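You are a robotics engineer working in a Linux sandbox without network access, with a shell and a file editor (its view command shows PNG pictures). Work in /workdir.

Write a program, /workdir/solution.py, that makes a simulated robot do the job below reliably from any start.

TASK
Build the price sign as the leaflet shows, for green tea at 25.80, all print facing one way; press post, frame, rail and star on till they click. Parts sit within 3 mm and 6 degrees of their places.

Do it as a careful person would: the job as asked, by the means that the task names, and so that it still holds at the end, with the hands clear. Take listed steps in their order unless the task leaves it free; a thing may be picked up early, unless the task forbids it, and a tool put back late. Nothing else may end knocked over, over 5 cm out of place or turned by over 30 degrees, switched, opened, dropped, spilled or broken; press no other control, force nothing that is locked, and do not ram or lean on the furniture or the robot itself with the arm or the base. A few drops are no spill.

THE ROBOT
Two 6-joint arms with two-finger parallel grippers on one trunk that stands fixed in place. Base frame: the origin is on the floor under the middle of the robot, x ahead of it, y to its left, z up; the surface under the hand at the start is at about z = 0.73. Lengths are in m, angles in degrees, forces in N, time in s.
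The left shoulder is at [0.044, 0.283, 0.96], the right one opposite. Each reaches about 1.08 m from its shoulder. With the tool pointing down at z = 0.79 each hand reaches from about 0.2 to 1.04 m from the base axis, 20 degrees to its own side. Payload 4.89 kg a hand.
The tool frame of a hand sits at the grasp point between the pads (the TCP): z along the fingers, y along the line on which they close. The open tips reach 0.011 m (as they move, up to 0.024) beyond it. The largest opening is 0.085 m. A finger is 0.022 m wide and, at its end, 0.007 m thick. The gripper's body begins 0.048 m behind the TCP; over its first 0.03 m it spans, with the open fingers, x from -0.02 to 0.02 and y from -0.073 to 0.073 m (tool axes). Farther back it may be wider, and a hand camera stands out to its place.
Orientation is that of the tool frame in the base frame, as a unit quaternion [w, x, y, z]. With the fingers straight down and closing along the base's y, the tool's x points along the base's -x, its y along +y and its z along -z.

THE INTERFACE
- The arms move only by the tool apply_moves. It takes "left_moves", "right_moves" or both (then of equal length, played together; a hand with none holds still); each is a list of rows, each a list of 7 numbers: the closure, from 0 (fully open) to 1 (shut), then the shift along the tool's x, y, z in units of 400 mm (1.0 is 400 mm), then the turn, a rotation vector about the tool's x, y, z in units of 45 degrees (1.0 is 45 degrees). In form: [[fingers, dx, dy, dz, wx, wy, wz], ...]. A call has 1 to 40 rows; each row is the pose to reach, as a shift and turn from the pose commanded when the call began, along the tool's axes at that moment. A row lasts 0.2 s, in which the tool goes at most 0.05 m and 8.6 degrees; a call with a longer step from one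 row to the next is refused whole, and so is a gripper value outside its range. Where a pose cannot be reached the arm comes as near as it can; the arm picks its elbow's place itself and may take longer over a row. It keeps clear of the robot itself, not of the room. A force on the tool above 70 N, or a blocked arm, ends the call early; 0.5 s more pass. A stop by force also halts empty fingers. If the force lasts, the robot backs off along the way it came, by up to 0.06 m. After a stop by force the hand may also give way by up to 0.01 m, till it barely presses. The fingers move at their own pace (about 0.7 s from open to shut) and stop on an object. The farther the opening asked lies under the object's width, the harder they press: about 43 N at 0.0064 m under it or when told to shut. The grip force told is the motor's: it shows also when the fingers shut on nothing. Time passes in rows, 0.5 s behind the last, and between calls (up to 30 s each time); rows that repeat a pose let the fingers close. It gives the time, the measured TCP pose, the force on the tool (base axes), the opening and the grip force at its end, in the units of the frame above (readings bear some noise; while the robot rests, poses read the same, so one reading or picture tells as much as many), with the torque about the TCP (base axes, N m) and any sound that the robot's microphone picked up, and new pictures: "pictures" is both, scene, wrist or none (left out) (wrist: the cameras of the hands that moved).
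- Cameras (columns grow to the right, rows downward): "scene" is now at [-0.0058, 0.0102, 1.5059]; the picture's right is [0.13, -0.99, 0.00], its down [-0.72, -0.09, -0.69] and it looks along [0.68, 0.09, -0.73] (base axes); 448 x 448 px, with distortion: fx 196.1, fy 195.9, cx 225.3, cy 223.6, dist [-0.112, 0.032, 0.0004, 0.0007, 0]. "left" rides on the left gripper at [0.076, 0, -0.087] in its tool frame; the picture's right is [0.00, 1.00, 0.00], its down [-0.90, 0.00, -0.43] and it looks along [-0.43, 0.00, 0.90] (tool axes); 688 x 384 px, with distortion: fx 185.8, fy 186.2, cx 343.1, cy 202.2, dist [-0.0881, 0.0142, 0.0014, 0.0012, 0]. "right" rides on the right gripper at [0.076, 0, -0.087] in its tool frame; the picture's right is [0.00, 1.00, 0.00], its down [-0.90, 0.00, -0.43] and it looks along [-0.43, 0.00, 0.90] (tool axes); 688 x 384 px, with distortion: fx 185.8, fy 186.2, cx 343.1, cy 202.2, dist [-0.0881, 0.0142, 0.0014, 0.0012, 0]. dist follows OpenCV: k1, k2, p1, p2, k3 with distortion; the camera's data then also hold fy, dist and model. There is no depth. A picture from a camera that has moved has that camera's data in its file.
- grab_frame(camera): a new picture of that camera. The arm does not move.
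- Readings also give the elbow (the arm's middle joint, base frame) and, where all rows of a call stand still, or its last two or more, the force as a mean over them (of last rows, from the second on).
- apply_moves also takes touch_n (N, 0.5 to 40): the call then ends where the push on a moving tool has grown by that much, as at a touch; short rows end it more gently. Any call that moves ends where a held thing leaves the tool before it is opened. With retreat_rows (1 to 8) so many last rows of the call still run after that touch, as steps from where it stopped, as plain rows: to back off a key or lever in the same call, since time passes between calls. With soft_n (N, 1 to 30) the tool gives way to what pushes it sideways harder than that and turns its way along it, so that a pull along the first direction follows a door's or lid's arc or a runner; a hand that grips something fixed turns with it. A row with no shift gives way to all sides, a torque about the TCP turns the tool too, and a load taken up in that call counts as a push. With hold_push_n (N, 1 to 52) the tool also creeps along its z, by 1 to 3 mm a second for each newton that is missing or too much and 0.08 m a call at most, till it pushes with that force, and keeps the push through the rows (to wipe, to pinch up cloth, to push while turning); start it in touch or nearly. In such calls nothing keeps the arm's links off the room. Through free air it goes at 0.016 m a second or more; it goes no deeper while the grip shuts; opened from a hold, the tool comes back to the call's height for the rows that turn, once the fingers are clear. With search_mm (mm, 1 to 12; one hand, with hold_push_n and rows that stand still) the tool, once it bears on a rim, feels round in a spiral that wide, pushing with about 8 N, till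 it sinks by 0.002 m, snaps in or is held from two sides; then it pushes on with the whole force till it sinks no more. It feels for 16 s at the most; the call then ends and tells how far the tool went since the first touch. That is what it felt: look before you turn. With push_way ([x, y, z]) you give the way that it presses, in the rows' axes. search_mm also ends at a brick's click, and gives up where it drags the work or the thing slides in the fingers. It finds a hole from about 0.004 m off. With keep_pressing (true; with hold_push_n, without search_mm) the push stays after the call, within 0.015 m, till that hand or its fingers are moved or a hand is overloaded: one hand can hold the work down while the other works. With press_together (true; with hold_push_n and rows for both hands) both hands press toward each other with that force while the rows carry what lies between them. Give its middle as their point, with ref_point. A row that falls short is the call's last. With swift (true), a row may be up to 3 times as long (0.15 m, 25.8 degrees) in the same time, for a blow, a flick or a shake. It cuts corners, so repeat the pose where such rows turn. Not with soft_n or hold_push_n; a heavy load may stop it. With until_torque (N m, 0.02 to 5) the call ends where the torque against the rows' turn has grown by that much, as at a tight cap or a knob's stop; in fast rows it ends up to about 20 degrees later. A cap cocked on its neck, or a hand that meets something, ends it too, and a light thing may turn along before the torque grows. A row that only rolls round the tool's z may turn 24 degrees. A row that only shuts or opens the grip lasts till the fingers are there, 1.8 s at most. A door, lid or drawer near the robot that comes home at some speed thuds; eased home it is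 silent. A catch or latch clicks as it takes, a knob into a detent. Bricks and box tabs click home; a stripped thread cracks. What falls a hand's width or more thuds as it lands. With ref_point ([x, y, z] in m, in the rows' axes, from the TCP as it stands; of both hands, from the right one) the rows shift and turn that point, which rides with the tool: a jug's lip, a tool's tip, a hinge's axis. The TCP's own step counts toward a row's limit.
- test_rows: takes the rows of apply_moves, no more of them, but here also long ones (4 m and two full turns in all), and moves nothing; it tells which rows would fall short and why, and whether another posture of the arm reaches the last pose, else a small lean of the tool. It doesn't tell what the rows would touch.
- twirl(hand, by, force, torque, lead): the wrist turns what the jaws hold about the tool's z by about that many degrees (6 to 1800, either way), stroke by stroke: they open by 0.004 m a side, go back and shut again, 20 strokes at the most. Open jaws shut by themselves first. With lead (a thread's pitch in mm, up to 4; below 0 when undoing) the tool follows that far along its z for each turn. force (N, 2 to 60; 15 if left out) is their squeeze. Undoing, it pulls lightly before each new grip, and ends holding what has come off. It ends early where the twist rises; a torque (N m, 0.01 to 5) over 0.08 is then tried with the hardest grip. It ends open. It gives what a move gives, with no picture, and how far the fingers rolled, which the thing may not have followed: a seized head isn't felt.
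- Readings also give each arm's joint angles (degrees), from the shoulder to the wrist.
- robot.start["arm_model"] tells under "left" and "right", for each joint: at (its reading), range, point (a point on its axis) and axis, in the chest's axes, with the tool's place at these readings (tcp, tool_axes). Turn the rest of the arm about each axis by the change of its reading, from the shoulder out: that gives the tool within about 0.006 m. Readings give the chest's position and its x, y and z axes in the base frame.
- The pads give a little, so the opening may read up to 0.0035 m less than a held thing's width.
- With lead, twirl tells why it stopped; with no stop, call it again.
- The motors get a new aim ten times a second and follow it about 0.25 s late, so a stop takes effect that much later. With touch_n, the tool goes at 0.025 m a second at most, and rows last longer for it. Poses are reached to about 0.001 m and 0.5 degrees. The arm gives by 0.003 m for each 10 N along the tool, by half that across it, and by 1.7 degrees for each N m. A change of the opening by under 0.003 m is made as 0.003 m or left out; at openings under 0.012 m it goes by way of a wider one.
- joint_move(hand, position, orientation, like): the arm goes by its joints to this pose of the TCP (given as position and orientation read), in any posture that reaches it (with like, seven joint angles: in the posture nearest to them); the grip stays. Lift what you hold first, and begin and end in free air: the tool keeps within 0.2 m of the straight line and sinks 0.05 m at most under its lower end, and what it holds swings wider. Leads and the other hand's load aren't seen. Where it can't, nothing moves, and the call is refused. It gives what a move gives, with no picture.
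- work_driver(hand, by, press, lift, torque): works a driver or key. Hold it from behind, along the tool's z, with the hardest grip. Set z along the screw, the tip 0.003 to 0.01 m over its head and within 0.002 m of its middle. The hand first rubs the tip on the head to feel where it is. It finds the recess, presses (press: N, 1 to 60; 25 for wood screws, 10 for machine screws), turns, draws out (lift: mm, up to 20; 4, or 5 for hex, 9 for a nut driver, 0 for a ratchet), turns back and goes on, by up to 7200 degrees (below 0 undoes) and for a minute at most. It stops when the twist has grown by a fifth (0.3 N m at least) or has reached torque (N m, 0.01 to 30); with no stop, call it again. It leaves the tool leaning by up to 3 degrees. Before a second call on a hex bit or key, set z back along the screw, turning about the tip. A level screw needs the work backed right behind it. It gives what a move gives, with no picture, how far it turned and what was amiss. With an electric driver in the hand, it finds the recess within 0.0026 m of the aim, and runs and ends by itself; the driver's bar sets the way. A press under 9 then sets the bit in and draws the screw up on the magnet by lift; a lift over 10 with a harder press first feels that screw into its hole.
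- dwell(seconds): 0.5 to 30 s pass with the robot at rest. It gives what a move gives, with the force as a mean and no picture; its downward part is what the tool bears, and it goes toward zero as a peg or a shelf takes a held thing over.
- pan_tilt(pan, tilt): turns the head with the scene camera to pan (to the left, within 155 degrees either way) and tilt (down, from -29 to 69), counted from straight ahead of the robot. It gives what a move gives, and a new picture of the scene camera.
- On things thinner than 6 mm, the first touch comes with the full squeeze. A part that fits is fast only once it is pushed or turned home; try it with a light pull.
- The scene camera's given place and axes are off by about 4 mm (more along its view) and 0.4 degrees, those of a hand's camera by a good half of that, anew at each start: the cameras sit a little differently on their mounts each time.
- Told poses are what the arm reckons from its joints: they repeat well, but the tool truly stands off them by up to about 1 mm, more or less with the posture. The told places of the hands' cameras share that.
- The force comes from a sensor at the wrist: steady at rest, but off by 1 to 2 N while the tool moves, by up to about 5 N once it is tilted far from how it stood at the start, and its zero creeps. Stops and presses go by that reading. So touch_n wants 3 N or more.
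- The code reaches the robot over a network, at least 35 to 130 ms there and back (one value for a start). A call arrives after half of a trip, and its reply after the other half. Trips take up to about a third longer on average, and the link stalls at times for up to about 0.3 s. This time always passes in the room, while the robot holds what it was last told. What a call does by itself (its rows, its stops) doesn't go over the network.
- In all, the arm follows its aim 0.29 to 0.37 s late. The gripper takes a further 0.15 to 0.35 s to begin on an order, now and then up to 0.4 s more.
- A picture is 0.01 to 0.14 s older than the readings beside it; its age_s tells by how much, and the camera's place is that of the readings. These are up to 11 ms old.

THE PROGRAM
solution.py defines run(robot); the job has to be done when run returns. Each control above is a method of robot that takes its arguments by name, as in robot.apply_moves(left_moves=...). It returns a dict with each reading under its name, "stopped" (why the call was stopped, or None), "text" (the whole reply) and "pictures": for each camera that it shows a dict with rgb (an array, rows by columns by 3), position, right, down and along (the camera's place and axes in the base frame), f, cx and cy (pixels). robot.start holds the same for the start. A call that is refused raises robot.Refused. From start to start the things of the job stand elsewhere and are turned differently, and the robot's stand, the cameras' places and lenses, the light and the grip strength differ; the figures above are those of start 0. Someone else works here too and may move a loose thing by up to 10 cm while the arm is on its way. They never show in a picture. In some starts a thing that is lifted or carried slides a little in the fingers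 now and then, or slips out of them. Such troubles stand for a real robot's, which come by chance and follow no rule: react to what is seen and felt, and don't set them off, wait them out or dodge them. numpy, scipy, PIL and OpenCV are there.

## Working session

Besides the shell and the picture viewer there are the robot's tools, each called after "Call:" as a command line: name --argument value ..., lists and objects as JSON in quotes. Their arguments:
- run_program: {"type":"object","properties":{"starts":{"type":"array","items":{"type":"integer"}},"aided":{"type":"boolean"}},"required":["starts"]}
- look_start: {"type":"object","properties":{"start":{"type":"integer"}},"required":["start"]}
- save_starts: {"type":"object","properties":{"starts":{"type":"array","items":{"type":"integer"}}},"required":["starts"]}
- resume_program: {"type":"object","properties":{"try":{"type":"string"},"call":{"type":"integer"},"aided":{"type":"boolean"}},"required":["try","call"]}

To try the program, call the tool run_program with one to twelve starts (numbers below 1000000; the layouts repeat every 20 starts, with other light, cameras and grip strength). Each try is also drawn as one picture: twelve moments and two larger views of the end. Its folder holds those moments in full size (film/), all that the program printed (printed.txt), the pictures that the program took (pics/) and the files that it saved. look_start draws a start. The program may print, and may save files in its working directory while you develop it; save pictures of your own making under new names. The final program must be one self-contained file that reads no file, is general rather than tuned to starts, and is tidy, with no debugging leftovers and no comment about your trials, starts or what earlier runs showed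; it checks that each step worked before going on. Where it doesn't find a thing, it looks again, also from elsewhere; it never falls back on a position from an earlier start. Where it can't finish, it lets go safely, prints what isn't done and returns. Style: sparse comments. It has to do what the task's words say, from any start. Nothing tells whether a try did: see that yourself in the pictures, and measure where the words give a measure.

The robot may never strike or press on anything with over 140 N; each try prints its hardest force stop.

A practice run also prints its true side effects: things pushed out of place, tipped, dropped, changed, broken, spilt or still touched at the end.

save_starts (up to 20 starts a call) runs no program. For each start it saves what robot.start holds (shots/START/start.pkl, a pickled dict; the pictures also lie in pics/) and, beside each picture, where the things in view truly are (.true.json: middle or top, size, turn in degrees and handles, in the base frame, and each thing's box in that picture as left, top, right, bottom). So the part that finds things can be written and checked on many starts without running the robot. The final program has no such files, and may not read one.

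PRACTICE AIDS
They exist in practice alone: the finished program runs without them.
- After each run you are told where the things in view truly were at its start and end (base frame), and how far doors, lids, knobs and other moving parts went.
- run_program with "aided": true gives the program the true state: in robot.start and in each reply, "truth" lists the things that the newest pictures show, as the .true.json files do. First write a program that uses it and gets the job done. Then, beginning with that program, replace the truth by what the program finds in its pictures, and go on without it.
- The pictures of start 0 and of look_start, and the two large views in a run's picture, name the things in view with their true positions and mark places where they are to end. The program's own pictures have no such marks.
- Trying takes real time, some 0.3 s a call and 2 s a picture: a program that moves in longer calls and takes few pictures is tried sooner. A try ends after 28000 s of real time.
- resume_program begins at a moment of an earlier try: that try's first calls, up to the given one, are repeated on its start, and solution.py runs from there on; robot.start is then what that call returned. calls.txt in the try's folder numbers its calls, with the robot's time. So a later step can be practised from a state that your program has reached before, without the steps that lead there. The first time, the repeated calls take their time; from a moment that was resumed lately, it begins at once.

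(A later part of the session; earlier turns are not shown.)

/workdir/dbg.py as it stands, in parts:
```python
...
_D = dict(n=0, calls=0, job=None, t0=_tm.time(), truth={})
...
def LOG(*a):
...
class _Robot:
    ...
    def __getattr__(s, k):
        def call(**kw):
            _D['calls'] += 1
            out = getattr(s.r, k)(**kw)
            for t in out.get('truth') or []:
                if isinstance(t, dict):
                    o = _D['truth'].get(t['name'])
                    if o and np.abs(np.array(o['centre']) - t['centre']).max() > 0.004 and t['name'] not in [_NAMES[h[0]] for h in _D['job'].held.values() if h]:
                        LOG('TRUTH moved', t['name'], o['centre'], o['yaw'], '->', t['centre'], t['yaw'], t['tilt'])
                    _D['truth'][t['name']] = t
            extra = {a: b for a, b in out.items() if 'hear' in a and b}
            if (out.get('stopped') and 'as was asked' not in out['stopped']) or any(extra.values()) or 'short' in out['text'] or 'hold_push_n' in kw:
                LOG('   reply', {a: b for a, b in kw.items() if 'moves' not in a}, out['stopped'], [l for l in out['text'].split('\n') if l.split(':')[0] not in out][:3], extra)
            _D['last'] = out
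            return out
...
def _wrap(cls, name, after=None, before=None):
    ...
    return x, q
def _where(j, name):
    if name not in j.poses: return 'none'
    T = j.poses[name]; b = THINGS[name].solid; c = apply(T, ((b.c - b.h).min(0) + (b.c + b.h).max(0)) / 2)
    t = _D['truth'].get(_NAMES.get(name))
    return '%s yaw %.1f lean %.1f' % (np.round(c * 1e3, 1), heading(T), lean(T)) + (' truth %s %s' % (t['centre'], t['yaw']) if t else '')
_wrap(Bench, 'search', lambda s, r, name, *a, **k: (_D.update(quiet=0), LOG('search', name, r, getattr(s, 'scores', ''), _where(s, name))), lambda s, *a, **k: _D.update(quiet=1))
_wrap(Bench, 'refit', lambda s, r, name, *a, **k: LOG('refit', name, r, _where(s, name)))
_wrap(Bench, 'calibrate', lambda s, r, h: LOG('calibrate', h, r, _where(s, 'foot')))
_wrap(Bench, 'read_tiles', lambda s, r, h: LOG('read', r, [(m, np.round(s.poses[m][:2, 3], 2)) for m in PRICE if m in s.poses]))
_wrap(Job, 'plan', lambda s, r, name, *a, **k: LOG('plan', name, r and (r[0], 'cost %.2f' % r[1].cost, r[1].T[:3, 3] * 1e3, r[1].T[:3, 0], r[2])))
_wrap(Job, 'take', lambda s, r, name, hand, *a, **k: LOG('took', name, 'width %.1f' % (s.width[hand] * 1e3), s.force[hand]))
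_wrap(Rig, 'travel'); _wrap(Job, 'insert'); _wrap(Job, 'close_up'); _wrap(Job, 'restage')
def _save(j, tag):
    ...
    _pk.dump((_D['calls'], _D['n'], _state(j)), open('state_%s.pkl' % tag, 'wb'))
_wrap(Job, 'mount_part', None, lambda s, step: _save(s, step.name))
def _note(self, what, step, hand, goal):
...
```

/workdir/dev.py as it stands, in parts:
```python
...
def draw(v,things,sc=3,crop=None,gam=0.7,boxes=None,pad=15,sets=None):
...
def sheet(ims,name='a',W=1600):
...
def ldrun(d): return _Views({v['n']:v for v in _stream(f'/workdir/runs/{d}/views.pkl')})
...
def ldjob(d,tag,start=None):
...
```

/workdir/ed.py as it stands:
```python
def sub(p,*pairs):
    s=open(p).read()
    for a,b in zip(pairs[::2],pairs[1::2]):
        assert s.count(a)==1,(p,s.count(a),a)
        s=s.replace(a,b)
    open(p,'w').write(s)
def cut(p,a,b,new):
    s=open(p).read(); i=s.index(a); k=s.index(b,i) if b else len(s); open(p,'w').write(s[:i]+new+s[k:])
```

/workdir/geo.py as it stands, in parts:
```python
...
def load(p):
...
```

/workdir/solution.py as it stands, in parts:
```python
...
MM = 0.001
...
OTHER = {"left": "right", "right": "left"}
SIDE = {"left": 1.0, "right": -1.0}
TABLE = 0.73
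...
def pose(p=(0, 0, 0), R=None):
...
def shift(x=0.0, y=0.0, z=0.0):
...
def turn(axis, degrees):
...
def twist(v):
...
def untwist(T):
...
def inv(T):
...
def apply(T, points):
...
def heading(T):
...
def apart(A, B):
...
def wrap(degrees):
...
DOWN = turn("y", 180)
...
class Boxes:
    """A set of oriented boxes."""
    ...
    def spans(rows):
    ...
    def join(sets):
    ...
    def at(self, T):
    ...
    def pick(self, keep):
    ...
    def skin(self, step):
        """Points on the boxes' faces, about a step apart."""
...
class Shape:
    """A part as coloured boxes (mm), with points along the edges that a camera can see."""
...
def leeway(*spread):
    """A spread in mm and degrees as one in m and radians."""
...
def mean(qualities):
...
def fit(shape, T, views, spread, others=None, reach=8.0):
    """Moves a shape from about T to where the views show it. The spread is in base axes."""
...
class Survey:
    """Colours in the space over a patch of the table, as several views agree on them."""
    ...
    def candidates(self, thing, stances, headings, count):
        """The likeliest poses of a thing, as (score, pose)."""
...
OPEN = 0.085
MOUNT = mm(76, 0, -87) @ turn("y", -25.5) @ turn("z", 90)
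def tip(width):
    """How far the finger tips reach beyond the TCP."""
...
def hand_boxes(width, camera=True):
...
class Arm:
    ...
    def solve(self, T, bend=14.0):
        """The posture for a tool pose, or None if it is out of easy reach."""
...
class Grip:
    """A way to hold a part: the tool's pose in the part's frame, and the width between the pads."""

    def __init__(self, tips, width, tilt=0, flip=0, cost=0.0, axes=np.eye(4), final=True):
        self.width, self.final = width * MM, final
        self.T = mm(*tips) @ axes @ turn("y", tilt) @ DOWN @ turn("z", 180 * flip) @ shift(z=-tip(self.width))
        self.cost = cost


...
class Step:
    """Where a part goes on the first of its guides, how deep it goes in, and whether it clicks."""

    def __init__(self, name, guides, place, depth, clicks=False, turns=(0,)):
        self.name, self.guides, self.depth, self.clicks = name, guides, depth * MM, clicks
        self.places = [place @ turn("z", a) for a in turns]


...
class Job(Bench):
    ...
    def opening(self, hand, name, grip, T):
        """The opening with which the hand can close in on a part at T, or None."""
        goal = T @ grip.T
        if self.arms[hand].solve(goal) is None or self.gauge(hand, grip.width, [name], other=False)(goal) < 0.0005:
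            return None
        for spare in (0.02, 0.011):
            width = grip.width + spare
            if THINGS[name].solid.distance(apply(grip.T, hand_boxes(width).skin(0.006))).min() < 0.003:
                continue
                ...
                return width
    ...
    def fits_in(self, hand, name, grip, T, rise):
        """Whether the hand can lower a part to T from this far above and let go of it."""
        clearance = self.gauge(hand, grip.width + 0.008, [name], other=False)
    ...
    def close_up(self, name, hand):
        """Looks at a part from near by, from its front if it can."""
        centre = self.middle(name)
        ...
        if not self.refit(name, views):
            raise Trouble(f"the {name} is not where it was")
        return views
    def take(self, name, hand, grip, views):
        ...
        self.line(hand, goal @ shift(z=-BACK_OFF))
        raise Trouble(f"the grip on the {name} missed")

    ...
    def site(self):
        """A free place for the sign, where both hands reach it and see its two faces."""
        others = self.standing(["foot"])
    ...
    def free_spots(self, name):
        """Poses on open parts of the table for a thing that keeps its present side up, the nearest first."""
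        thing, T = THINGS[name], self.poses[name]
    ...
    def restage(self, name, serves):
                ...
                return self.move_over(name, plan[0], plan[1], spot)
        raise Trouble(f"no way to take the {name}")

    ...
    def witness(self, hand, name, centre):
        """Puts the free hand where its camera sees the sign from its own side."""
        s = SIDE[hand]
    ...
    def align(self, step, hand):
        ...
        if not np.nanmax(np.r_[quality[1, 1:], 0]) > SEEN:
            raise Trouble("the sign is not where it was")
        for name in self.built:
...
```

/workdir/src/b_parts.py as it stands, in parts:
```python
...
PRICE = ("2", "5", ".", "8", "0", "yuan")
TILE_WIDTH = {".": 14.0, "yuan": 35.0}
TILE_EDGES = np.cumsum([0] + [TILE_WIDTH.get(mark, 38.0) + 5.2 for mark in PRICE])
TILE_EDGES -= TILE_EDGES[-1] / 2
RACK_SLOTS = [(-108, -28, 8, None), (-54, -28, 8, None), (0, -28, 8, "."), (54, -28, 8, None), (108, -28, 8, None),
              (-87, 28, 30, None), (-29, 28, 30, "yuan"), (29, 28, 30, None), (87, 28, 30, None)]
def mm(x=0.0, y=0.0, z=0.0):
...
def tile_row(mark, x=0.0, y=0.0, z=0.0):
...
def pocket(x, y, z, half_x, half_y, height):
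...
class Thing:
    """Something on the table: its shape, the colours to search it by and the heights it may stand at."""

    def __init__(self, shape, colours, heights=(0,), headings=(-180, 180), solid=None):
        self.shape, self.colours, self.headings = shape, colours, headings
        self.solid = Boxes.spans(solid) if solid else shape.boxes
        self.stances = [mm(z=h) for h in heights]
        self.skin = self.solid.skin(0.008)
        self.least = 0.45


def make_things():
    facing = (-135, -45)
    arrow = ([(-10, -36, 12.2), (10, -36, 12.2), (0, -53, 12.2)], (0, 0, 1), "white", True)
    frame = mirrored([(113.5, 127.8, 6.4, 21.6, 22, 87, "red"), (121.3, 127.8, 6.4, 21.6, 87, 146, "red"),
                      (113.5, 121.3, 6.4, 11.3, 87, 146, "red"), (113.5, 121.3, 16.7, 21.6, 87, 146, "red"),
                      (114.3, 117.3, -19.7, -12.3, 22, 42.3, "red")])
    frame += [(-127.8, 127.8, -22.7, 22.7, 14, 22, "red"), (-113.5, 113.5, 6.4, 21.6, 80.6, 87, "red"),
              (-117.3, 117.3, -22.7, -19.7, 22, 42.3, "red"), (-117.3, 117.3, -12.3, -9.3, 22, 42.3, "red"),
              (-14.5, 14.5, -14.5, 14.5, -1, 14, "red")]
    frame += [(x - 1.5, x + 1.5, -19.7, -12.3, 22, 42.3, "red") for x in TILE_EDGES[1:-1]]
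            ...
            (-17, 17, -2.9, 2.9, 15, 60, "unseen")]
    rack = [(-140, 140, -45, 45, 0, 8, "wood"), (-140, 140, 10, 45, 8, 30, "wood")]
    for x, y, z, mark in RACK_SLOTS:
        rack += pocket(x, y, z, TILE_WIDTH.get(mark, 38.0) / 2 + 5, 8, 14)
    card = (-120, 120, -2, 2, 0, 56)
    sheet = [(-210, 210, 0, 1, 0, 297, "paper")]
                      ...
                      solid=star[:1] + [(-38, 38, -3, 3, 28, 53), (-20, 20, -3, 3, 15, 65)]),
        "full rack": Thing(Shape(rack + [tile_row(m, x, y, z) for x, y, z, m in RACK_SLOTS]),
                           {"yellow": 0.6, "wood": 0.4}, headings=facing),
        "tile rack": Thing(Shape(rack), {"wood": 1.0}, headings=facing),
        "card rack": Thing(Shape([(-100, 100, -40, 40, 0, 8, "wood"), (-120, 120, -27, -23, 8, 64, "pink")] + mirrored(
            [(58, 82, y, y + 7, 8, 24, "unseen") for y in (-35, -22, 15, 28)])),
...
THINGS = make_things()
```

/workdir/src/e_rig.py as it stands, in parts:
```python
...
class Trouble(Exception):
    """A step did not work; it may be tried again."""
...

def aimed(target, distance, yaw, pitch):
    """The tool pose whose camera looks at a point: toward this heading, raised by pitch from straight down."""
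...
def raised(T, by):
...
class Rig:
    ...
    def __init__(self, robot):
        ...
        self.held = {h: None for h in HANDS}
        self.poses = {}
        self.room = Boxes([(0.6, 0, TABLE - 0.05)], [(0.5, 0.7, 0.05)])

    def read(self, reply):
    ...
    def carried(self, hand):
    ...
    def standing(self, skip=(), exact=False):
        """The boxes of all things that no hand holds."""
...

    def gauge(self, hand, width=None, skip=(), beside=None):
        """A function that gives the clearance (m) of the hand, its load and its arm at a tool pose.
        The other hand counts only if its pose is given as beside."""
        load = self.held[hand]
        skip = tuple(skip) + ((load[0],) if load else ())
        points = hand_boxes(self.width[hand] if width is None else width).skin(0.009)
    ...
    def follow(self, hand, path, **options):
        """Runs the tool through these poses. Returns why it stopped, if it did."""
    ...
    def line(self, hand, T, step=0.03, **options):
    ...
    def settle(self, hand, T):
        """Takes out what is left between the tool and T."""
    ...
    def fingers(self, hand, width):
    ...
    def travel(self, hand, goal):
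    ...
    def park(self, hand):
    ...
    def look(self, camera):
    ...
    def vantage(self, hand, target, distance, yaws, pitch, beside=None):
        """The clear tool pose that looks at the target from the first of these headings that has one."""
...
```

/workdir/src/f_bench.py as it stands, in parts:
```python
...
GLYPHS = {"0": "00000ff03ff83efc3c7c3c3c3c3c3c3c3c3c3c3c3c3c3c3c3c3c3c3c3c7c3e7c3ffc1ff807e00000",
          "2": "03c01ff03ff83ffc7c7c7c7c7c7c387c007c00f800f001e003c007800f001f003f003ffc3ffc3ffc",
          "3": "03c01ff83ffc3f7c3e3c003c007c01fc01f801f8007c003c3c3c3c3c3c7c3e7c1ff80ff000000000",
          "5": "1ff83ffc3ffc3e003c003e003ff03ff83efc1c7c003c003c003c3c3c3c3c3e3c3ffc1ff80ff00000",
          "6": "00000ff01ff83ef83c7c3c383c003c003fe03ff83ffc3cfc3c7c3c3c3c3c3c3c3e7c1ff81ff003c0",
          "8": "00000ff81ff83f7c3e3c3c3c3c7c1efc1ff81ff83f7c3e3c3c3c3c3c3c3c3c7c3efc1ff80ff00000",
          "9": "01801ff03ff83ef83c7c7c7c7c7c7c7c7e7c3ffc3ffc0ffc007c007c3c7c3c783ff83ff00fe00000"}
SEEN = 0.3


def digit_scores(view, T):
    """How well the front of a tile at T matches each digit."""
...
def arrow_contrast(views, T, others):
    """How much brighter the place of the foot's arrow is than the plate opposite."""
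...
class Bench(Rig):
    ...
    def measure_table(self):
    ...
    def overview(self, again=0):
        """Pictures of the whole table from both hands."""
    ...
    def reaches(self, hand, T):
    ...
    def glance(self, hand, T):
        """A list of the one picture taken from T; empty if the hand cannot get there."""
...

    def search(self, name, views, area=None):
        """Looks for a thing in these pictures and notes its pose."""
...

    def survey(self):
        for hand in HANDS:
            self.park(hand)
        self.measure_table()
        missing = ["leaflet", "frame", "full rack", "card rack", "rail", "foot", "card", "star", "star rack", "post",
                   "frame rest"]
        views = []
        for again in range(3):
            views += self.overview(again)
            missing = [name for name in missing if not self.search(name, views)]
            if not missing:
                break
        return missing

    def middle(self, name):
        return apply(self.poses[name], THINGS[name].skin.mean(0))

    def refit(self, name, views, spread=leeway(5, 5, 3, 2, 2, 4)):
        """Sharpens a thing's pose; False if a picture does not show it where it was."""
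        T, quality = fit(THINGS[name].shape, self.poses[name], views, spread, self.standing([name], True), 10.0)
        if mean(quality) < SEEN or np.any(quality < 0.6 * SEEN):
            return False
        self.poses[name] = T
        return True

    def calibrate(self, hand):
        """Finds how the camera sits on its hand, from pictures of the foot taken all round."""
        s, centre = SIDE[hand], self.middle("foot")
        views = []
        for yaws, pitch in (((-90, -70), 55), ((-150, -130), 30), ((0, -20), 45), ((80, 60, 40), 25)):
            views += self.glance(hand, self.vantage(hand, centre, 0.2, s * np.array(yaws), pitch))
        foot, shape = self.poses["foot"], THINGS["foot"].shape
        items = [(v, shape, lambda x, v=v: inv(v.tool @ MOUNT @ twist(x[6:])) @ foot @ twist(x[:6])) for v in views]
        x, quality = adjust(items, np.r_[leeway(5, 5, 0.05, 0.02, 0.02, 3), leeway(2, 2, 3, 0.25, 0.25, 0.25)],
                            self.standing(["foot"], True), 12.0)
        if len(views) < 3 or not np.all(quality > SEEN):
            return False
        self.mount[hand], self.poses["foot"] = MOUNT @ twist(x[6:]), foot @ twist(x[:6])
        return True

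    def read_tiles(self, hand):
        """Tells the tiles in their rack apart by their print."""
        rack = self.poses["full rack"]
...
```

```bash
cd /workdir && cat > t2.py <<'E'
from ed import *
# ---- things
sub('src/b_parts.py',
'''    def __init__(self, shape, colours, heights=(0,), headings=(-180, 180), solid=None):
        self.shape, self.colours, self.headings = shape, colours, headings
''','''    def __init__(self, shape, colours, heights=(0,), headings=(-180, 180), solid=None):
        self.shape, self.colours, self.headings = shape, colours, headings
''',
'''        self.least = 0.45


def make_things():
''','''

def tile_rack(slots):
    """The rack with tiles in these slots."""
    rows = [(-140, 140, -45, 45, 0, 8, "wood"), (-140, 140, 10, 45, 8, 30, "wood")]
    for x, y, z, mark in RACK_SLOTS:
        rows += pocket(x, y, z, TILE_WIDTH.get(mark, 38.0) / 2 + 5, 8, 14)
    shape = Shape(rows + [tile_row(mark, x, y, z) for x, y, z, mark in slots])
    return Thing(shape, {"yellow": 0.6, "wood": 0.4} if slots else {"wood": 1.0}, headings=FACING)


def make_things():
''',
'''    facing = (-135, -45)
''','',
'''    rack = [(-140, 140, -45, 45, 0, 8, "wood"), (-140, 140, 10, 45, 8, 30, "wood")]
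    for x, y, z, mark in RACK_SLOTS:
        rack += pocket(x, y, z, TILE_WIDTH.get(mark, 38.0) / 2 + 5, 8, 14)
    card''','    card',
'''        "full rack": Thing(Shape(rack + [tile_row(m, x, y, z) for x, y, z, m in RACK_SLOTS]),
                           {"yellow": 0.6, "wood": 0.4}, headings=facing),
        "tile rack": Thing(Shape(rack), {"wood": 1.0}, headings=facing),
''','''        "full rack": tile_rack(RACK_SLOTS),
        "tile rack": tile_rack([]),
''',
'''RACK_SLOTS = [''','''FACING = (-135, -45)
RACK_SLOTS = [''')
s=open('src/b_parts.py').read().replace('facing','FACING'); open('src/b_parts.py','w').write(s)

cut('src/f_bench.py','    def search(self','    def survey(self','''    def search(self, name, views, area=None, thing=None, stances=None, skip=()):
        """Looks for a thing in these pictures. Gives its pose, or None."""
        thing = thing or THINGS[name]
        known = self.standing([name, *skip])
        survey = Survey(views, self.area if area is None else area, self.area, known)
        found = []
        for score, T in survey.candidates(thing, stances or thing.stances, thing.headings, 4):
            T, quality = fit(thing.shape, T, views, leeway(8, 8, 3, 2, 2, 5), known)
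            found.append((score + mean(quality), T))
        score, T = max(found, key=lambda f: f[0])
        self.scores = np.round([f[0] for f in found], 2)
        if name == "foot" and arrow_contrast(views, T, Boxes.join([known, thing.solid.pick([1]).at(T)])) < 0:
            T = T @ turn("z", 180)
        return T if score > FOUND else None

''')
cut('src/f_bench.py','    def survey(self','    def calibrate(self','''    def survey(self):
        for hand in HANDS:
            self.park(hand)
        self.measure_table()
        names = ["leaflet", "frame", "full rack", "card rack", "rail", "foot", "card", "star", "star rack", "post",
                 "frame rest"]
        views = []
        for again in range(3):
            views += self.overview(again)
            for name in names:
                T = None if name in self.poses else self.search(name, views)
                if T is not None:
                    self.poses[name] = T
            if len(self.poses) == len(names):
                return
        missing = [name for name in names if name not in self.poses and name not in ("leaflet", "star rack", "frame rest")]
        if missing:
            raise Trouble("not found on the table: " + ", ".join(missing))

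    def middle(self, name):
        return apply(self.poses[name], THINGS[name].skin.mean(0))

    def refit(self, name, views, spread=leeway(5, 5, 3, 2, 2, 4), start=None):
        """Sharpens a thing's pose. Gives how well the pictures bear it out, or 0 if one of them does not."""
        thing, others = THINGS[name], self.standing([name], True)
        T, quality = fit(thing.shape, self.poses[name] if start is None else start, views, spread, others, 10.0)
        level = thing.at_rest(T)
        if level is not None:
            level, steady = fit(thing.shape, level, views, leeway(3, 3, 0.3, 0.2, 0.2, 3), others, 6.0)
            if mean(steady) > mean(quality) - 0.06:
                T, quality = level, steady
        if mean(quality) < SEEN or np.any(quality < 0.6 * SEEN):
            return 0.0
        self.poses[name] = T
        return mean(quality)

''')
sub('src/f_bench.py','SEEN = 0.3\n','SEEN, FOUND = 0.3, 0.45\n',
'''        self.mount[hand], self.poses["foot"] = MOUNT @ twist(x[6:]), foot @ twist(x[:6])
        return True
''','''        self.mount[hand], self.poses["foot"] = MOUNT @ twist(x[6:]), foot @ twist(x[:6])
        if arrow_contrast(views, self.poses["foot"], THINGS["foot"].solid.pick([1]).at(foot)) < 0:
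            self.poses["foot"] = self.poses["foot"] @ turn("z", 180)
        return True
''')
cut('src/f_bench.py','    def read_tiles(self',None,'''    def read_tiles(self, again):
        """Tells the tiles in their rack apart by their print."""
        rack = self.poses["full rack"]
        hand, yaw = self.nearest_hand("full rack"), heading(rack) + 90
        views = []
        for x in (-70, 70):
            target = apply(rack @ mm(x, 30, 80), (0, 0, 0))
            views += self.glance(hand, self.vantage(hand, target, 0.2, (yaw, yaw + 15, yaw - 15), 50 - 6 * again))
        if not views or not self.refit("full rack", views):
            return False
        rack = self.poses["full rack"]
        unread = [slot for slot in RACK_SLOTS if slot[3] is None]
        scores = np.array([np.max([digit_scores(v, rack @ mm(*slot[:3])) for v in views], axis=0) for slot in unread])
        slots, digits = linear_sum_assignment(-scores)
        if scores[slots, digits].min() < 0.6:
            return False
        self.slots = {list(GLYPHS)[d]: unread[s] for s, d in zip(slots, digits)}
        self.slots.update({slot[3]: slot for slot in RACK_SLOTS if slot[3]})
        self.place_rack(self.poses.pop("full rack"))
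        return True

    def place_rack(self, T):
        self.poses["tile rack"] = T
        self.poses.update({mark: T @ mm(*slot[:3]) for mark, slot in self.slots.items()})

    def nearest_hand(self, name):
        return "left" if self.middle(name)[1] > 0 else "right"

    def look_round(self, centre, again=0):
        """Pictures of a patch of the table from several sides."""
        free = [h for h in HANDS if not self.held[h]]
        hand = max(free, key=lambda h: SIDE[h] * centre[1])
        if not self.held[OTHER[hand]]:
            self.park(OTHER[hand])
        self.fingers(hand, OPEN)
        outward = np.degrees(np.arctan2(centre[1] - 0.4 * SIDE[hand], centre[0]))
        views = []
        for yaw, pitch in ((0, 40), (60, 25), (-60, 25)) if not again else ((25, 10), (110, 30), (-110, 30)):
            yaws = outward + yaw * np.array([1, 0.7, 0.4])
            views += self.glance(hand, self.vantage(hand, [*centre[:2], TABLE + 0.03], 0.34, yaws, pitch))
        return views

    def find_again(self, name):
        """Finds a loose thing that is not where it was, and what stands round it."""
        centre = self.middle(name)
        area, views = centre[:2, None] + [-0.15, 0.15], []
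        for again in range(3):
            views += self.look_round(centre, again) if again < 2 else self.overview()
            holder = {"card": "card rack", "star": "star rack", "frame": "frame rest"}.get(name)
            if name in self.slots:
                rack = tile_rack(self.slots.values())
                around = self.middle("tile rack")[:2, None] + [-0.15, 0.15]
                T = self.search("tile rack", views, around, rack, skip=self.slots)
                if T is not None:
                    self.place_rack(T)
                    if self.refit(name, views):
                        return
            elif THINGS[name].stances:
                T = self.search(name, views, area if again < 2 else None, skip=[holder])
                if T is not None:
                    self.poses[name] = T
                    if holder in self.poses and not self.refit(holder, views):
                        T = self.search(holder, views, area)
                        self.poses[holder] = self.poses[holder] if T is None else T
                    return
        raise Trouble(f"the {name} is lost")
''')
sub('src/b_parts.py','''        self.skin = self.solid.skin(0.008)
''','''        self.skin = self.solid.skin(0.008)

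    def at_rest(self, T):
        """The pose next to T in which the thing rests evenly on the table or in its rack, if there is one."""
        centre = self.skin.mean(0)
        for stance in self.stances:
            up = T[:3, :3] @ stance[2, :3]
            rise = TABLE + apply(stance, centre)[2] - apply(T, centre)[2]
            if up[2] > np.cos(np.radians(5)) and abs(rise) < 0.0045:
                pivot = pose(apply(T, centre))
                return shift(z=rise) @ pivot @ twist([0, 0, 0, *np.cross(up, (0, 0, 1))]) @ inv(pivot) @ T
        return None
''')
E
python3 t2.py
cat > src/g_job.py <<'E'


# ---------------------------------------------------------------- the job

class Grip:
    """A way to hold a part: the tool's pose in the part's frame, and the width between the pads.
    With a roll the hand comes in askew, and the pads turn the part as they close."""

    def __init__(self, tips, width, tilt=0, flip=0, cost=0.0, axes=np.eye(4), final=True, roll=0):
        self.width, self.final, self.cost = width * MM, final, cost
        ends = mm(*tips) @ axes @ turn("y", tilt) @ DOWN @ turn("z", 180 * flip)
        self.T = ends @ shift(z=-tip(self.width))
        self.approach = ends @ shift(z=-0.003) @ turn("x", roll) @ shift(z=0.003 - tip(self.width))


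def make_grips():
    def family(tips, width, tilts=(0, 12, -12, 24, -24), cost=0.0, **more):
        x, y, z = tips
        return [Grip((x, y, z + 11 * abs(np.sin(np.radians(t)))), width, t, flip, cost + abs(t) / 20, **more)
                for t in tilts for flip in (0, 1)]

    grips = {"foot": family((0, 0, 16), 30.7) + family((0, 0, 16), 30.7, axes=turn("z", 90)),
             "post": [Grip((8 - 11 * np.cos(np.radians(t)), 0, 52), 20, -t, flip, abs(t - 45) / 20 + 0.3 * (1 - flip))
                      for t in (45, 35, 55, 65) for flip in (0, 1)],
             "frame": family((0, 14, 68), 15.2),
             "card": family((0, 0, 38), 4),
             "rail": family((0, 0, 4), 23),
             "star": family((0, 0, 36), 6)}
    grips["post"] += [Grip((7 - 11 * abs(np.cos(np.radians(t))), 0, z), 20, -t, flip, abs(t - 90) / 20 + abs(z - 40) / 30,
                           final=False) for t in (90, 70, 110) for z in (40, 20, 60) for flip in (0, 1)]
    for roll in (8, -8, 15, -15):
        grips["rail"] += family((0, 0, 4 + abs(roll) / 4), 23, (0,), abs(roll) / 12, roll=roll)
    for mark in PRICE:
        grips[mark] = [g for x in (0, 8, -8) if mark != "." or x == 0
                       for g in family((x, 0, 40), 6, (0, 10, -10), abs(x) / 20)]
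    return grips


class Step:
    """Where a part goes on the first of its guides, how deep it goes in, and whether it clicks."""

    def __init__(self, name, guides, place, depth, clicks=False, turns=(0,)):
        self.name, self.guides, self.depth, self.clicks = name, guides, depth * MM, clicks
        self.places = [place @ turn("z", a) for a in turns]


def make_steps():
    tiles = [Step(mark, ["frame"], mm(x, -16, 24), 18.5) for mark, x in zip(PRICE, (TILE_EDGES[1:] + TILE_EDGES[:-1]) / 2)]
    return [Step("post", ["foot"], mm(z=12), 21, True, (0, 90, 180, 270)),
            Step("frame", ["foot", "post"], mm(z=72), 16, True),
            *sorted(tiles, key=lambda step: step.name != "."),
            Step("card", ["frame"], mm(0, 14, 87.5), 58.5),
            Step("rail", ["frame"], mm(0, 14, 136.5), 10, True, (0, 180)),
            Step("star", ["frame", "rail"], mm(0, 14, 151.5), 12, True)]


GRIPS, STEPS = make_grips(), make_steps()
BACK_OFF = 0.05


class Handler(Bench):
    """Takes loose things and sets them down."""

    def opening(self, hand, name, grip, T):
        """The opening with which the hand can close in on a part at T, or None."""
        goal = T @ grip.approach
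        if self.arms[hand].solve(goal) is None or self.gauge(hand, grip.width, [name])(goal) < 0.0005:
            return None
        for spare in (0.02, 0.011):
            width = min(grip.width + spare, OPEN)
            if THINGS[name].solid.distance(apply(grip.approach, hand_boxes(width).skin(0.006))).min() < 0.003:
                continue
            clearance = self.gauge(hand, width, [name])
            if all(clearance(goal @ shift(z=-d)) > 0.001 + d / 12 for d in (0.0, 0.015, 0.03, BACK_OFF)):
                return width
        return None

    def fits_in(self, hand, name, grip, T, rise):
        """Whether the hand can lower a part to T from this far above and let go of it."""
        clearance = self.gauge(hand, grip.width + 0.008, [name], loaded=False)
        goal = T @ grip.T
        return (all(clearance(raised(goal, d)) > 0.001 for d in np.linspace(0, rise, 4))
                and clearance(goal @ shift(z=-BACK_OFF)) > 0.001)

    def strain(self, hand, T):
        q = self.arms[hand].solve(T)
        if q is None:
            return np.inf
        return -SIDE[hand] * T[1, 3] * 2 + 0.15 * abs(q[5]) + 0.4 * abs(q[4] - np.pi / 2) + max(0.7 - q[2], 0)

    def plan(self, name, T, targets, rise, final=True):
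        """The easiest hand, grip and opening for taking a part from T straight to one of the targets."""
        options = [(g.cost + self.strain(h, T @ g.approach) + self.strain(h, P @ g.T), h, g, P)
                   for h in HANDS for g in GRIPS[name] if g.final or not final for P in targets]
        for cost, hand, grip, target in sorted(options, key=lambda o: o[0]):
            if np.isfinite(cost) and self.arms[hand].solve(raised(T @ grip.approach, 0.04)) is not None:
                width = self.opening(hand, name, grip, T)
                if width and self.fits_in(hand, name, grip, target, rise):
                    return hand, grip, width
        return None

    def close_up(self, name, hand):
        """Looks at a part from near by, from its front if it can."""
        self.fingers(hand, OPEN)
        centre, T = self.middle(name), self.poses[name]
        outward = np.degrees(np.arctan2(centre[1] - 0.4 * SIDE[hand], centre[0]))
        back = T[:3, 1]
        facing = outward + wrap(2 * (np.degrees(np.arctan2(back[1], back[0])) - outward)) / 2 * (abs(back[2]) < 0.7)
        yaws = sorted(facing + np.arange(-60, 61, 20), key=lambda a: abs(a - facing) + 0.7 * abs(a - outward))
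        distance = 0.17 + 0.5 * np.ptp(THINGS[name].skin, axis=0).max() / 2
        views = self.glance(hand, self.vantage(hand, centre, distance, yaws, 38))
        found = [(self.refit(name, views), self.poses[name])]
        if name == "frame":
            for y in (0, 14):
                found += [(self.refit(name, views, start=T @ mm(y=y) @ turn("z", 180) @ mm(y=-y)) - 0.05, self.poses[name])]
        quality, self.poses[name] = max(found, key=lambda f: f[0])
        if not quality > 0:
            raise Trouble(f"the {name} is not where it was")
        if name in GLYPHS and name in self.slots:
            scores = digit_scores(views[0], self.poses[name])
            if scores[list(GLYPHS).index(name)] < scores.max() - 0.05:
                raise Trouble(f"another tile stands in the place of the {name}")
        return views

    def take(self, name, hand, grip, width, views):
        self.fingers(hand, width)
        self.travel(hand, self.poses[name] @ grip.approach @ shift(z=-BACK_OFF))
        if not self.refit(name, views + [self.look(hand)], leeway(2, 2, 2, 1.5, 1.5, 2)):
            raise Trouble(f"the {name} is not where it was")
        goal = self.poses[name] @ grip.approach
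        self.line(hand, goal @ shift(z=-BACK_OFF + 0.01))
        self.line(hand, goal, 0.005, touch_n=6)
        if apart(self.tool[hand], goal)[0] < 0.003:
            self.fingers(hand, 0.0)
            if -0.004 < self.width[hand] - grip.width < 0.003:
                self.held[hand] = (name, grip.T @ twist(untwist(inv(goal) @ self.tool[hand]) * [1, 0, 1, 0, 1, 0]))
                self.slots.pop(name, None)
                self.line(hand, raised(self.tool[hand], 0.035), 0.01)
                return
            self.fingers(hand, width)
        self.line(hand, goal @ shift(z=-BACK_OFF))
        raise Trouble(f"the grip on the {name} missed")

    def let_go(self, hand):
        name = self.held[hand][0]
        self.poses[name] = self.carried(hand)
        self.held[hand] = None
        self.fingers(hand, self.width[hand] + 0.009)
        self.line(hand, self.tool[hand] @ shift(z=-BACK_OFF), 0.015)

    def set_down(self, hand, target):
        name, grip = self.held[hand]
        self.travel(hand, raised(target @ grip, 0.04))
        self.line(hand, raised(target @ grip, 0.022), 0.01)
        self.line(hand, raised(target @ grip, -0.008), 0.004, touch_n=6)
        self.let_go(hand)
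        self.poses[name] = target

    def free_spots(self, name):
        """Poses on open parts of the table for a thing that keeps its present side up, the nearest first."""
        thing, T = THINGS[name], self.poses[name]
        stance = min(thing.stances, key=lambda S: np.linalg.norm(S[2, :3] - T[2, :3]) + S[2, 3])
        stance = shift(*-apply(stance, thing.skin.mean(0))[:2]) @ stance
        spots = np.stack(np.meshgrid(np.arange(max(self.area[0, 0] + 0.12, 0.36), 0.76, 0.02),
                                     np.arange(-0.36, 0.37, 0.02), [TABLE + 0.02]), -1).reshape(-1, 3)
        radius = np.ptp(thing.skin, axis=0).max() / 2
        room = np.minimum(self.standing([name]).distance(spots) - radius, 0.07)
        cost = np.linalg.norm(spots - self.middle(name), axis=1) * 0.1 - room
        chosen = []
        for spot in spots[np.argsort(cost)]:
            if len(chosen) < 5 and all(np.linalg.norm(spot - other) > 0.07 for other in chosen):
                chosen.append(spot)
        return [shift(x, y, TABLE) @ turn("z", yaw) @ stance for x, y, _ in chosen for yaw in (180, 90, -90, 135, -135, 0)]

    def fetch(self, name, targets, rise):
        """Gets a part into a hand that can bring it to a target, if need be by way of another place on the table."""
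        direct = lambda T: self.plan(name, T, targets, rise)
        for _ in range(2):
            plan = direct(self.poses[name])
            views = self.close_up(name, plan[0] if plan else self.nearest_hand(name))
            self.home[name] = self.poses[name]
            plan = direct(self.poses[name])
            if plan:
                self.take(name, *plan, views)
                return plan[0]
            for spot in self.free_spots(name) if THINGS[name].stances else ():
                plan = direct(spot) and self.plan(name, self.poses[name], [spot], 0.03, final=False)
                if plan:
                    self.take(name, *plan, views)
                    self.set_down(plan[0], spot)
                    break
        raise Trouble(f"no way to take the {name}")


class Job(Handler):
    """Puts the sign together."""

    def site(self):
        """A free place for the sign, where both hands reach it and see its two faces."""
        others = self.standing(["foot"])
        room = Boxes.spans([(-130, 130, -75, 75, 20, 100)]).skin(0.02)
        places = [shift(x, y, TABLE) @ turn("z", 180) for x in np.arange(max(self.area[0, 0] + 0.13, 0.38), 0.6, 0.01)
                  for y in np.arange(-0.1, 0.16, 0.01)]
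        return max(places, key=lambda T: min(others.distance(apply(T, room)).min(), 0.07)
                   - 0.1 * abs(T[1, 3] - 0.02) - 0.1 * abs(T[0, 3] - 0.45))

    def set_foot(self):
        site = self.site()
        if np.any(np.array(apart(self.poses["foot"], site)) > (0.02, 10)):
            self.set_down(self.holder("foot") or self.fetch("foot", [site], 0.04), site)
        for hand in HANDS:
            self.fingers(hand, OPEN)
            if not self.calibrate(hand):
                raise Trouble("the foot is not where it was")
            self.park(hand)
        self.built.append("foot")

    def holder(self, name):
        return next((hand for hand, load in self.held.items() if load and load[0] == name), None)

    def find_sign(self):
        name = "frame" if "frame" in self.built else "foot"
        before, centre, views = self.poses[name], self.middle(name), []
        for again in range(2):
            views += self.look_round(centre, again)
            T = self.search(name, views, centre[:2, None] + [-0.15, 0.15], stances=[shift(z=before[2, 3] - TABLE)],
                            skip=self.built)
            if T is not None:
                for part in self.built:
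                    self.poses[part] = T @ inv(before) @ self.poses[part]
                return
        raise Trouble("the sign is lost")

    def witness(self, hand, target, beside, again):
        """Puts the free hand where its camera sees the sign from its own side."""
        s = SIDE[hand]
        self.fingers(hand, OPEN)
        across = wrap(2 * (heading(self.poses["foot"]) + 90 + 90 * s)) / 2 - 90 * s
        yaws = across + s * np.roll([0, 20, -20, 40, 60], -again)
        for pitch in (60, 45):
            if self.reaches(hand, self.vantage(hand, target, 0.25, yaws, pitch, beside)):
                return
        raise Trouble("no view of the sign")

    def aligner(self, step, hand):
        """A function that measures the held part and the sign together, with both hands' cameras."""
        sign, grip = {name: self.poses[name] for name in self.built}, self.held[hand][1]
        pivot = pose(self.middle(step.guides[0]))
        pads = shift(z=tip(self.width[hand]) - 0.008)
        moved = lambda x: pivot @ twist(x[:6]) @ inv(pivot)
        slid = lambda x: pads @ twist(x[6:12]) @ inv(pads) @ inv(grip)
        level = 0.2 if step.guides[0] == "foot" else 0.7
        spread = np.r_[leeway(3, 3, 1.5, level, level, 2), leeway(4, 0.5, 5, 0.5, 3, 0.5), leeway(1, 1, 2, 0.15, 0.15, 0.15)]
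        last = np.zeros(18)

        def align():
            own, other = self.look(hand), self.look(OTHER[hand])
            tool, items = self.tool[hand], []
            for view, camera in ((own, lambda x: inv(own.T)), (other, lambda x: inv(other.T @ twist(x[12:])))):
                items.append((view, THINGS[step.name].shape, lambda x, c=camera: c(x) @ tool @ slid(x)))
                items += [(view, THINGS[n].shape, lambda x, c=camera, T=sign[n]: c(x) @ moved(x) @ T) for n in step.guides]
            others = self.standing(step.guides, True)
            x, quality = adjust(items, spread, others, 10.0, last.copy())
            if not quality[len(items) // 2] > 0.55:
                for down, tilt in ((10, 0), (-10, 0), (18, 0), (0, 8), (0, -8), (8, 8), (8, -8)):
                    guess = np.r_[x[:6], leeway(0, 0, down, 0, tilt, 0), x[12:]]
                    x, quality = max((x, quality), adjust(items, spread, others, 10.0, guess), key=lambda f: mean(f[1]))
            part, *guides = quality[len(items) // 2:]
            if not np.nanmax(guides + [0]) > SEEN:
                raise SignMoved("the sign is not where it was")
            if not part > SEEN:
                raise Trouble(f"the {step.name} does not show in the hand")
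            last[:] = x
            self.poses.update({name: moved(x) @ T for name, T in sign.items()})
            self.held[hand] = (step.name, inv(slid(x)))

        return align

    def clicked(self):
        return any("snap" in sound or "click" in sound for sound in self.heard)

    def push(self, hand, force, **options):
        self.follow(hand, [self.tool[hand]] * 4, hold_push_n=force, push_way=(-self.tool[hand][2, :3]).tolist(), **options)

    def press_home(self, hand, forces):
        """Pushes harder and harder till it clicks."""
        height = self.tool[hand][2, 3]
        for force in forces:
            if not self.clicked() and self.tool[hand][2, 3] > height - 0.005:
                self.push(hand, force)

    def insert(self, step, hand, again):
        """Lowers the held part into its place and lets go of it there."""
        name, guide = step.name, step.guides[0]
        place = min(step.places, key=lambda P: self.strain(hand, self.poses[guide] @ P @ self.held[hand][1]))
        seat = lambda: self.poses[guide] @ place
        above = lambda height: raised(seat() @ self.held[hand][1], height)
        short = lambda: self.tool[hand][2, 3] - above(0)[2, 3]
        top = max(apply(self.poses[n], THINGS[n].skin)[:, 2].max() for n in self.built)
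        self.travel(hand, above(max(step.depth, top - seat()[2, 3]) + 0.02))
        target = apply(raised(seat(), step.depth + 0.01), THINGS[name].skin.mean(0))
        self.witness(OTHER[hand], target, above(step.depth / 2), again)
        align = self.aligner(step, hand)
        align()
        self.heard.clear()
        for attempt in range(3):
            for _ in range(3):
                self.line(hand, above(max(short(), step.depth + 0.006)), 0.01)
                self.line(hand, above(step.depth + 0.006), 0.02)
                before = above(0)
                align()
                if np.all(np.array(apart(before, above(0))) < (0.002, 1.5)):
                    break
            self.settle(hand, above(step.depth + 0.004))
            touched = self.line(hand, above(-0.004), 0.003, touch_n=6)
            self.note("touch", step, hand, above(0))
            if touched and short() > 0.0035 and attempt:
                self.push(hand, 10, search_mm=3 + attempt)
                self.note("search", step, hand, above(0))
            if touched and short() < 0.0035:
                break
            self.line(hand, raised(self.tool[hand], step.depth + 0.006 - short()), 0.006)
        else:
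            raise Trouble(f"the {name} does not go in")
        if step.clicks:
            self.press_home(hand, (15, 22) if name == "post" else (15, 22, 32, 42, 50))
            self.note("pushed", step, hand, above(0))
        self.let_go(hand)
        self.poses[name] = self.poses[guide] @ step.places[0]

    def press_on_top(self, name):
        """Presses a part that sits in its place home, with the shut fingers."""
        top = self.poses[name] @ (mm(0, 0, 22) if name == "frame" else shift(z=THINGS[name].skin[:, 2].max()))
        options = [(h, top @ DOWN @ shift(z=-tip(0)) @ turn("z", a)) for h in HANDS for a in (0, 90, 180, 270)]
        options = [(h, T) for h, T in options if self.gauge(h, 0.0)(raised(T, 0.01)) > 0.002]
        if options:
            hand, T = min(options, key=lambda o: self.strain(*o))
            self.fingers(hand, 0.0)
            self.travel(hand, raised(T, 0.02))
            if self.line(hand, raised(T, -0.005), 0.003, touch_n=6):
                self.press_home(hand, (25, 35, 45, 52))
            self.line(hand, raised(T, 0.04))

    def shows(self, name, view):
        """Whether a picture shows a part in its place on the sign."""
        quality = fit(THINGS[name].shape, self.poses[name], [view], leeway(1, 1, 1, 2, 2, 1),
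                      self.standing([name], True), 4.0)[1]
        return not quality[0] < SEEN

    def mount_part(self, step, again):
        targets = [self.poses[step.guides[0]] @ place for place in step.places]
        hand = self.holder(step.name) or self.fetch(step.name, targets, step.depth + 0.02)
        self.insert(step, hand, again)
        if not self.shows(step.name, self.look(OTHER[hand])):
            raise Trouble(f"the {step.name} did not stay in its place")
        if step.clicks and not self.clicked():
            self.press_on_top(step.name)
            if not self.clicked():
                raise Trouble(f"the {step.name} has not clicked")
        self.built.append(step.name)

    def persist(self, name, action):
        """Tries a step several times, each time finding anew what was not where it should be."""
        lost = None
        for again in range(6):
            try:
                if isinstance(lost, SignMoved):
                    self.find_sign()
                elif lost and not self.holder(name):
                    self.find_again(name)
                return action(again)
            except (Trouble, self.robot.Refused) as trouble:
                lost = trouble
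        raise Trouble(lost)

    def sort_tiles(self, again):
        if not self.read_tiles(again):
            raise Trouble("the tiles cannot be read")

    def build(self):
        if not self.poses:
            self.survey()
            self.persist("foot", lambda again: self.set_foot())
            self.persist("full rack", self.sort_tiles)
        for step in STEPS:
            if step.name not in self.built:
                self.persist(step.name, lambda again: self.mount_part(step, again))

    def clear_hands(self):
        for hand in HANDS:
            if self.held[hand]:
                self.set_down(hand, self.home[self.held[hand][0]])
        for hand in HANDS:
            self.park(hand)
E
cat > src/z_main.py <<'E'


def run(robot):
    job = Job(robot)
    try:
        job.build()
    except (Trouble, robot.Refused) as trouble:
        missing = [step.name for step in STEPS if step.name not in job.built]
        print(f"Stopped: {trouble}. Not fitted: {', '.join(missing)}.")
    job.clear_hands()
E
cat > t2.py <<'E'
from ed import *
sub('src/e_rig.py','''def aimed(''','''class SignMoved(Trouble):
    """The sign does not stand where it stood."""


def aimed(''',
'''        self.poses = {}
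''','''        self.poses, self.home, self.slots, self.built = {}, {}, {}, []
''',
'skip=(), beside=None):','skip=(), beside=None, loaded=True):',
'load = self.held[hand]\n','load = loaded and self.held[hand]\n')
sub('dbg.py',
"_wrap(Bench, 'search', lambda s, r, name, *a, **k: (_D.update(quiet=0), LOG('search', name, r, getattr(s, 'scores', ''), _where(s, name))), lambda s, *a, **k: _D.update(quiet=1))",
"_wrap(Bench, 'search', lambda s, r, name, *a, **k: (_D.update(quiet=0), LOG('search', name, getattr(s, 'scores', ''), _where(s, name, r) if r is not None else None)), lambda s, *a, **k: _D.update(quiet=1))",
"def _where(j, name):\n    if name not in j.poses: return 'none'\n    T = j.poses[name]; b","def _where(j, name, T=None):\n    if T is None and name not in j.poses: return 'none'\n    T = j.poses[name] if T is None else T; b",
"LOG('refit', name, r,","LOG('refit', name, '%.2f' % r,",
"_wrap(Job, 'plan', lambda s, r, name, *a, **k: LOG('plan', name, r and (r[0], 'cost %.2f' % r[1].cost, r[1].T[:3, 3] * 1e3, r[1].T[:3, 0], r[2])))\n","",
"_wrap(Job, 'take', lambda s, r, name, hand, *a, **k: LOG('took', name, 'width %.1f' % (s.width[hand] * 1e3), s.force[hand]))",
"_wrap(Job, 'take', lambda s, r, name, hand, g, w, *a, **k: LOG('took', name, hand, 'cost %.2f open %.0f' % (g.cost, w * 1e3), 'width %.1f' % (s.width[hand] * 1e3), s.force[hand]))",
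"_wrap(Rig, 'travel'); _wrap(Job, 'insert'); _wrap(Job, 'close_up'); _wrap(Job, 'restage')",
"for _n in 'travel insert close_up fetch find_again find_sign set_foot sort_tiles'.split(): _wrap(Job, _n)\n_wrap(Job, 'shows', lambda s, r, name, *a: LOG('shows', name, r, _where(s, name)))",
"lambda s, step: _save(s, step.name))","lambda s, step, again: _save(s, step.name + ('_%d' % again if again else '')))",
"            out = getattr(s.r, k)(**kw)\n","            try: out = getattr(s.r, k)(**kw)\n            except s.Refused as e:\n                LOG('REFUSED', k, e); raise\n",
"or 'hold_push_n' in kw:","or 'search_mm' in kw:")
E
python3 t2.py && ./build.sh && python3 -c "
import ast;ast.parse(open('/workdir/solution.py').read())" && cat > t2.py <<'E'
exec(open('dev.py').read())
j=ldjob('012_start1','rail'); st=STEPS[-2]; T=j.poses['rail']; j.slots={}
targets=[j.poses['frame']@p for p in st.places]
t=time.time(); p=j.plan('rail',T,targets,0.03); print(p and (p[0],p[1].cost,p[2]),time.time()-t)
T=THINGS['rail'].at_rest(T); print(T); p=j.plan('rail',T,targets,0.03); print(p and (p[0],p[1].cost,p[2]))
# post alignment offline
for run,ns in (('012_start3',(21,22,23,24,25,26)),('012_start1',(23,24,25,26))):
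    V=ldrun(run); v=V[ns[0]]; j=ldjob(run,'post'); j.poses=dict(v.poses); j.held=dict(v.held); hand=v.hand; j.built=['foot']; j.width[hand]=0.02
    al=j.aligner(STEPS[0],hand); g0=j.held[hand][1]
    _a=adjust
    def adjust(*a,**k):
        x,q=_a(*a,**k); print('   ',np.round(q,2),np.round(x[6:12]*np.r_[[1e3]*3,[57.3]*3],1)); return x,q
    for a,b in zip(ns[::2],ns[1::2]):
        j.tool=dict(V[a].tools); j.look=lambda h: V[a] if h==hand else V[b]
        al()
    adjust=_a
E
python3 t2.py
```

```text
('left', 0.6666666666666666, 0.043) 0.2075033187866211
[[-0.1074  0.9942 -0.      0.4638]
 [-0.9942 -0.1074 -0.      0.3403]
 [-0.      0.      1.      0.73  ]
 [ 0.      0.      0.      1.    ]]
('left', 0.6666666666666666, 0.043)
    [0.58 0.96 0.41 0.88] [-0.4  0.5  0.3  0.  -2.9  0.1]
    [0.58 0.96 0.39 0.88] [-0.4  0.5  0.3  0.  -2.8  0.1]
    [0.53 0.96 0.39 0.88] [-0.6  0.5 -0.3  0.  -4.8  0.2]
    [0.37 0.95 0.58 0.88] [0.5 0.2 0.5 0.  0.8 0. ]
    [0.44 0.95 0.6  0.88] [0.3 0.4 0.8 0.  0.8 0.1]
    [0.44 0.96 0.58 0.88] [0.2 0.5 1.1 0.  0.7 0. ]
    [0.45 0.95 0.58 0.88] [0.2 0.5 1.  0.  0.7 0.1]
    [0.44 0.95 0.57 0.88] [0.1 0.5 1.1 0.  0.7 0.1]
    [0.42 0.97 0.63 0.91] [-0.2  0.4  0.6 -0.   0.6  0.1]
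    [0.42 0.98 0.63 0.9 ] [-0.1  0.3  0.5 -0.   0.7 -0. ]
    [0.41 0.98 0.66 0.92] [-1.1 -0.2  0.7 -0.2 -0.4 -0.2]
    [0.37 0.97 0.72 0.93] [-0.5 -0.1 -0.3  0.2 -0.4  0.2]
```

```bash
cd /workdir && cat > t2.py <<'E'
exec(open('dev.py').read())
ims=[]; items=[]
for run,ns in (('012_start3',(21,22)),('012_start1',(23,24))):
    V=ldrun(run); v=V[ns[0]]; hand=v.hand
    T=v.tools[hand]@inv(v.held[hand][1])
    for n in ns: ims.append(draw(V[n],[(THINGS['post'].shape,T)],6,'auto',pad=10))
sheet(ims)
E
python3 t2.py
```

```text
(no output)
```

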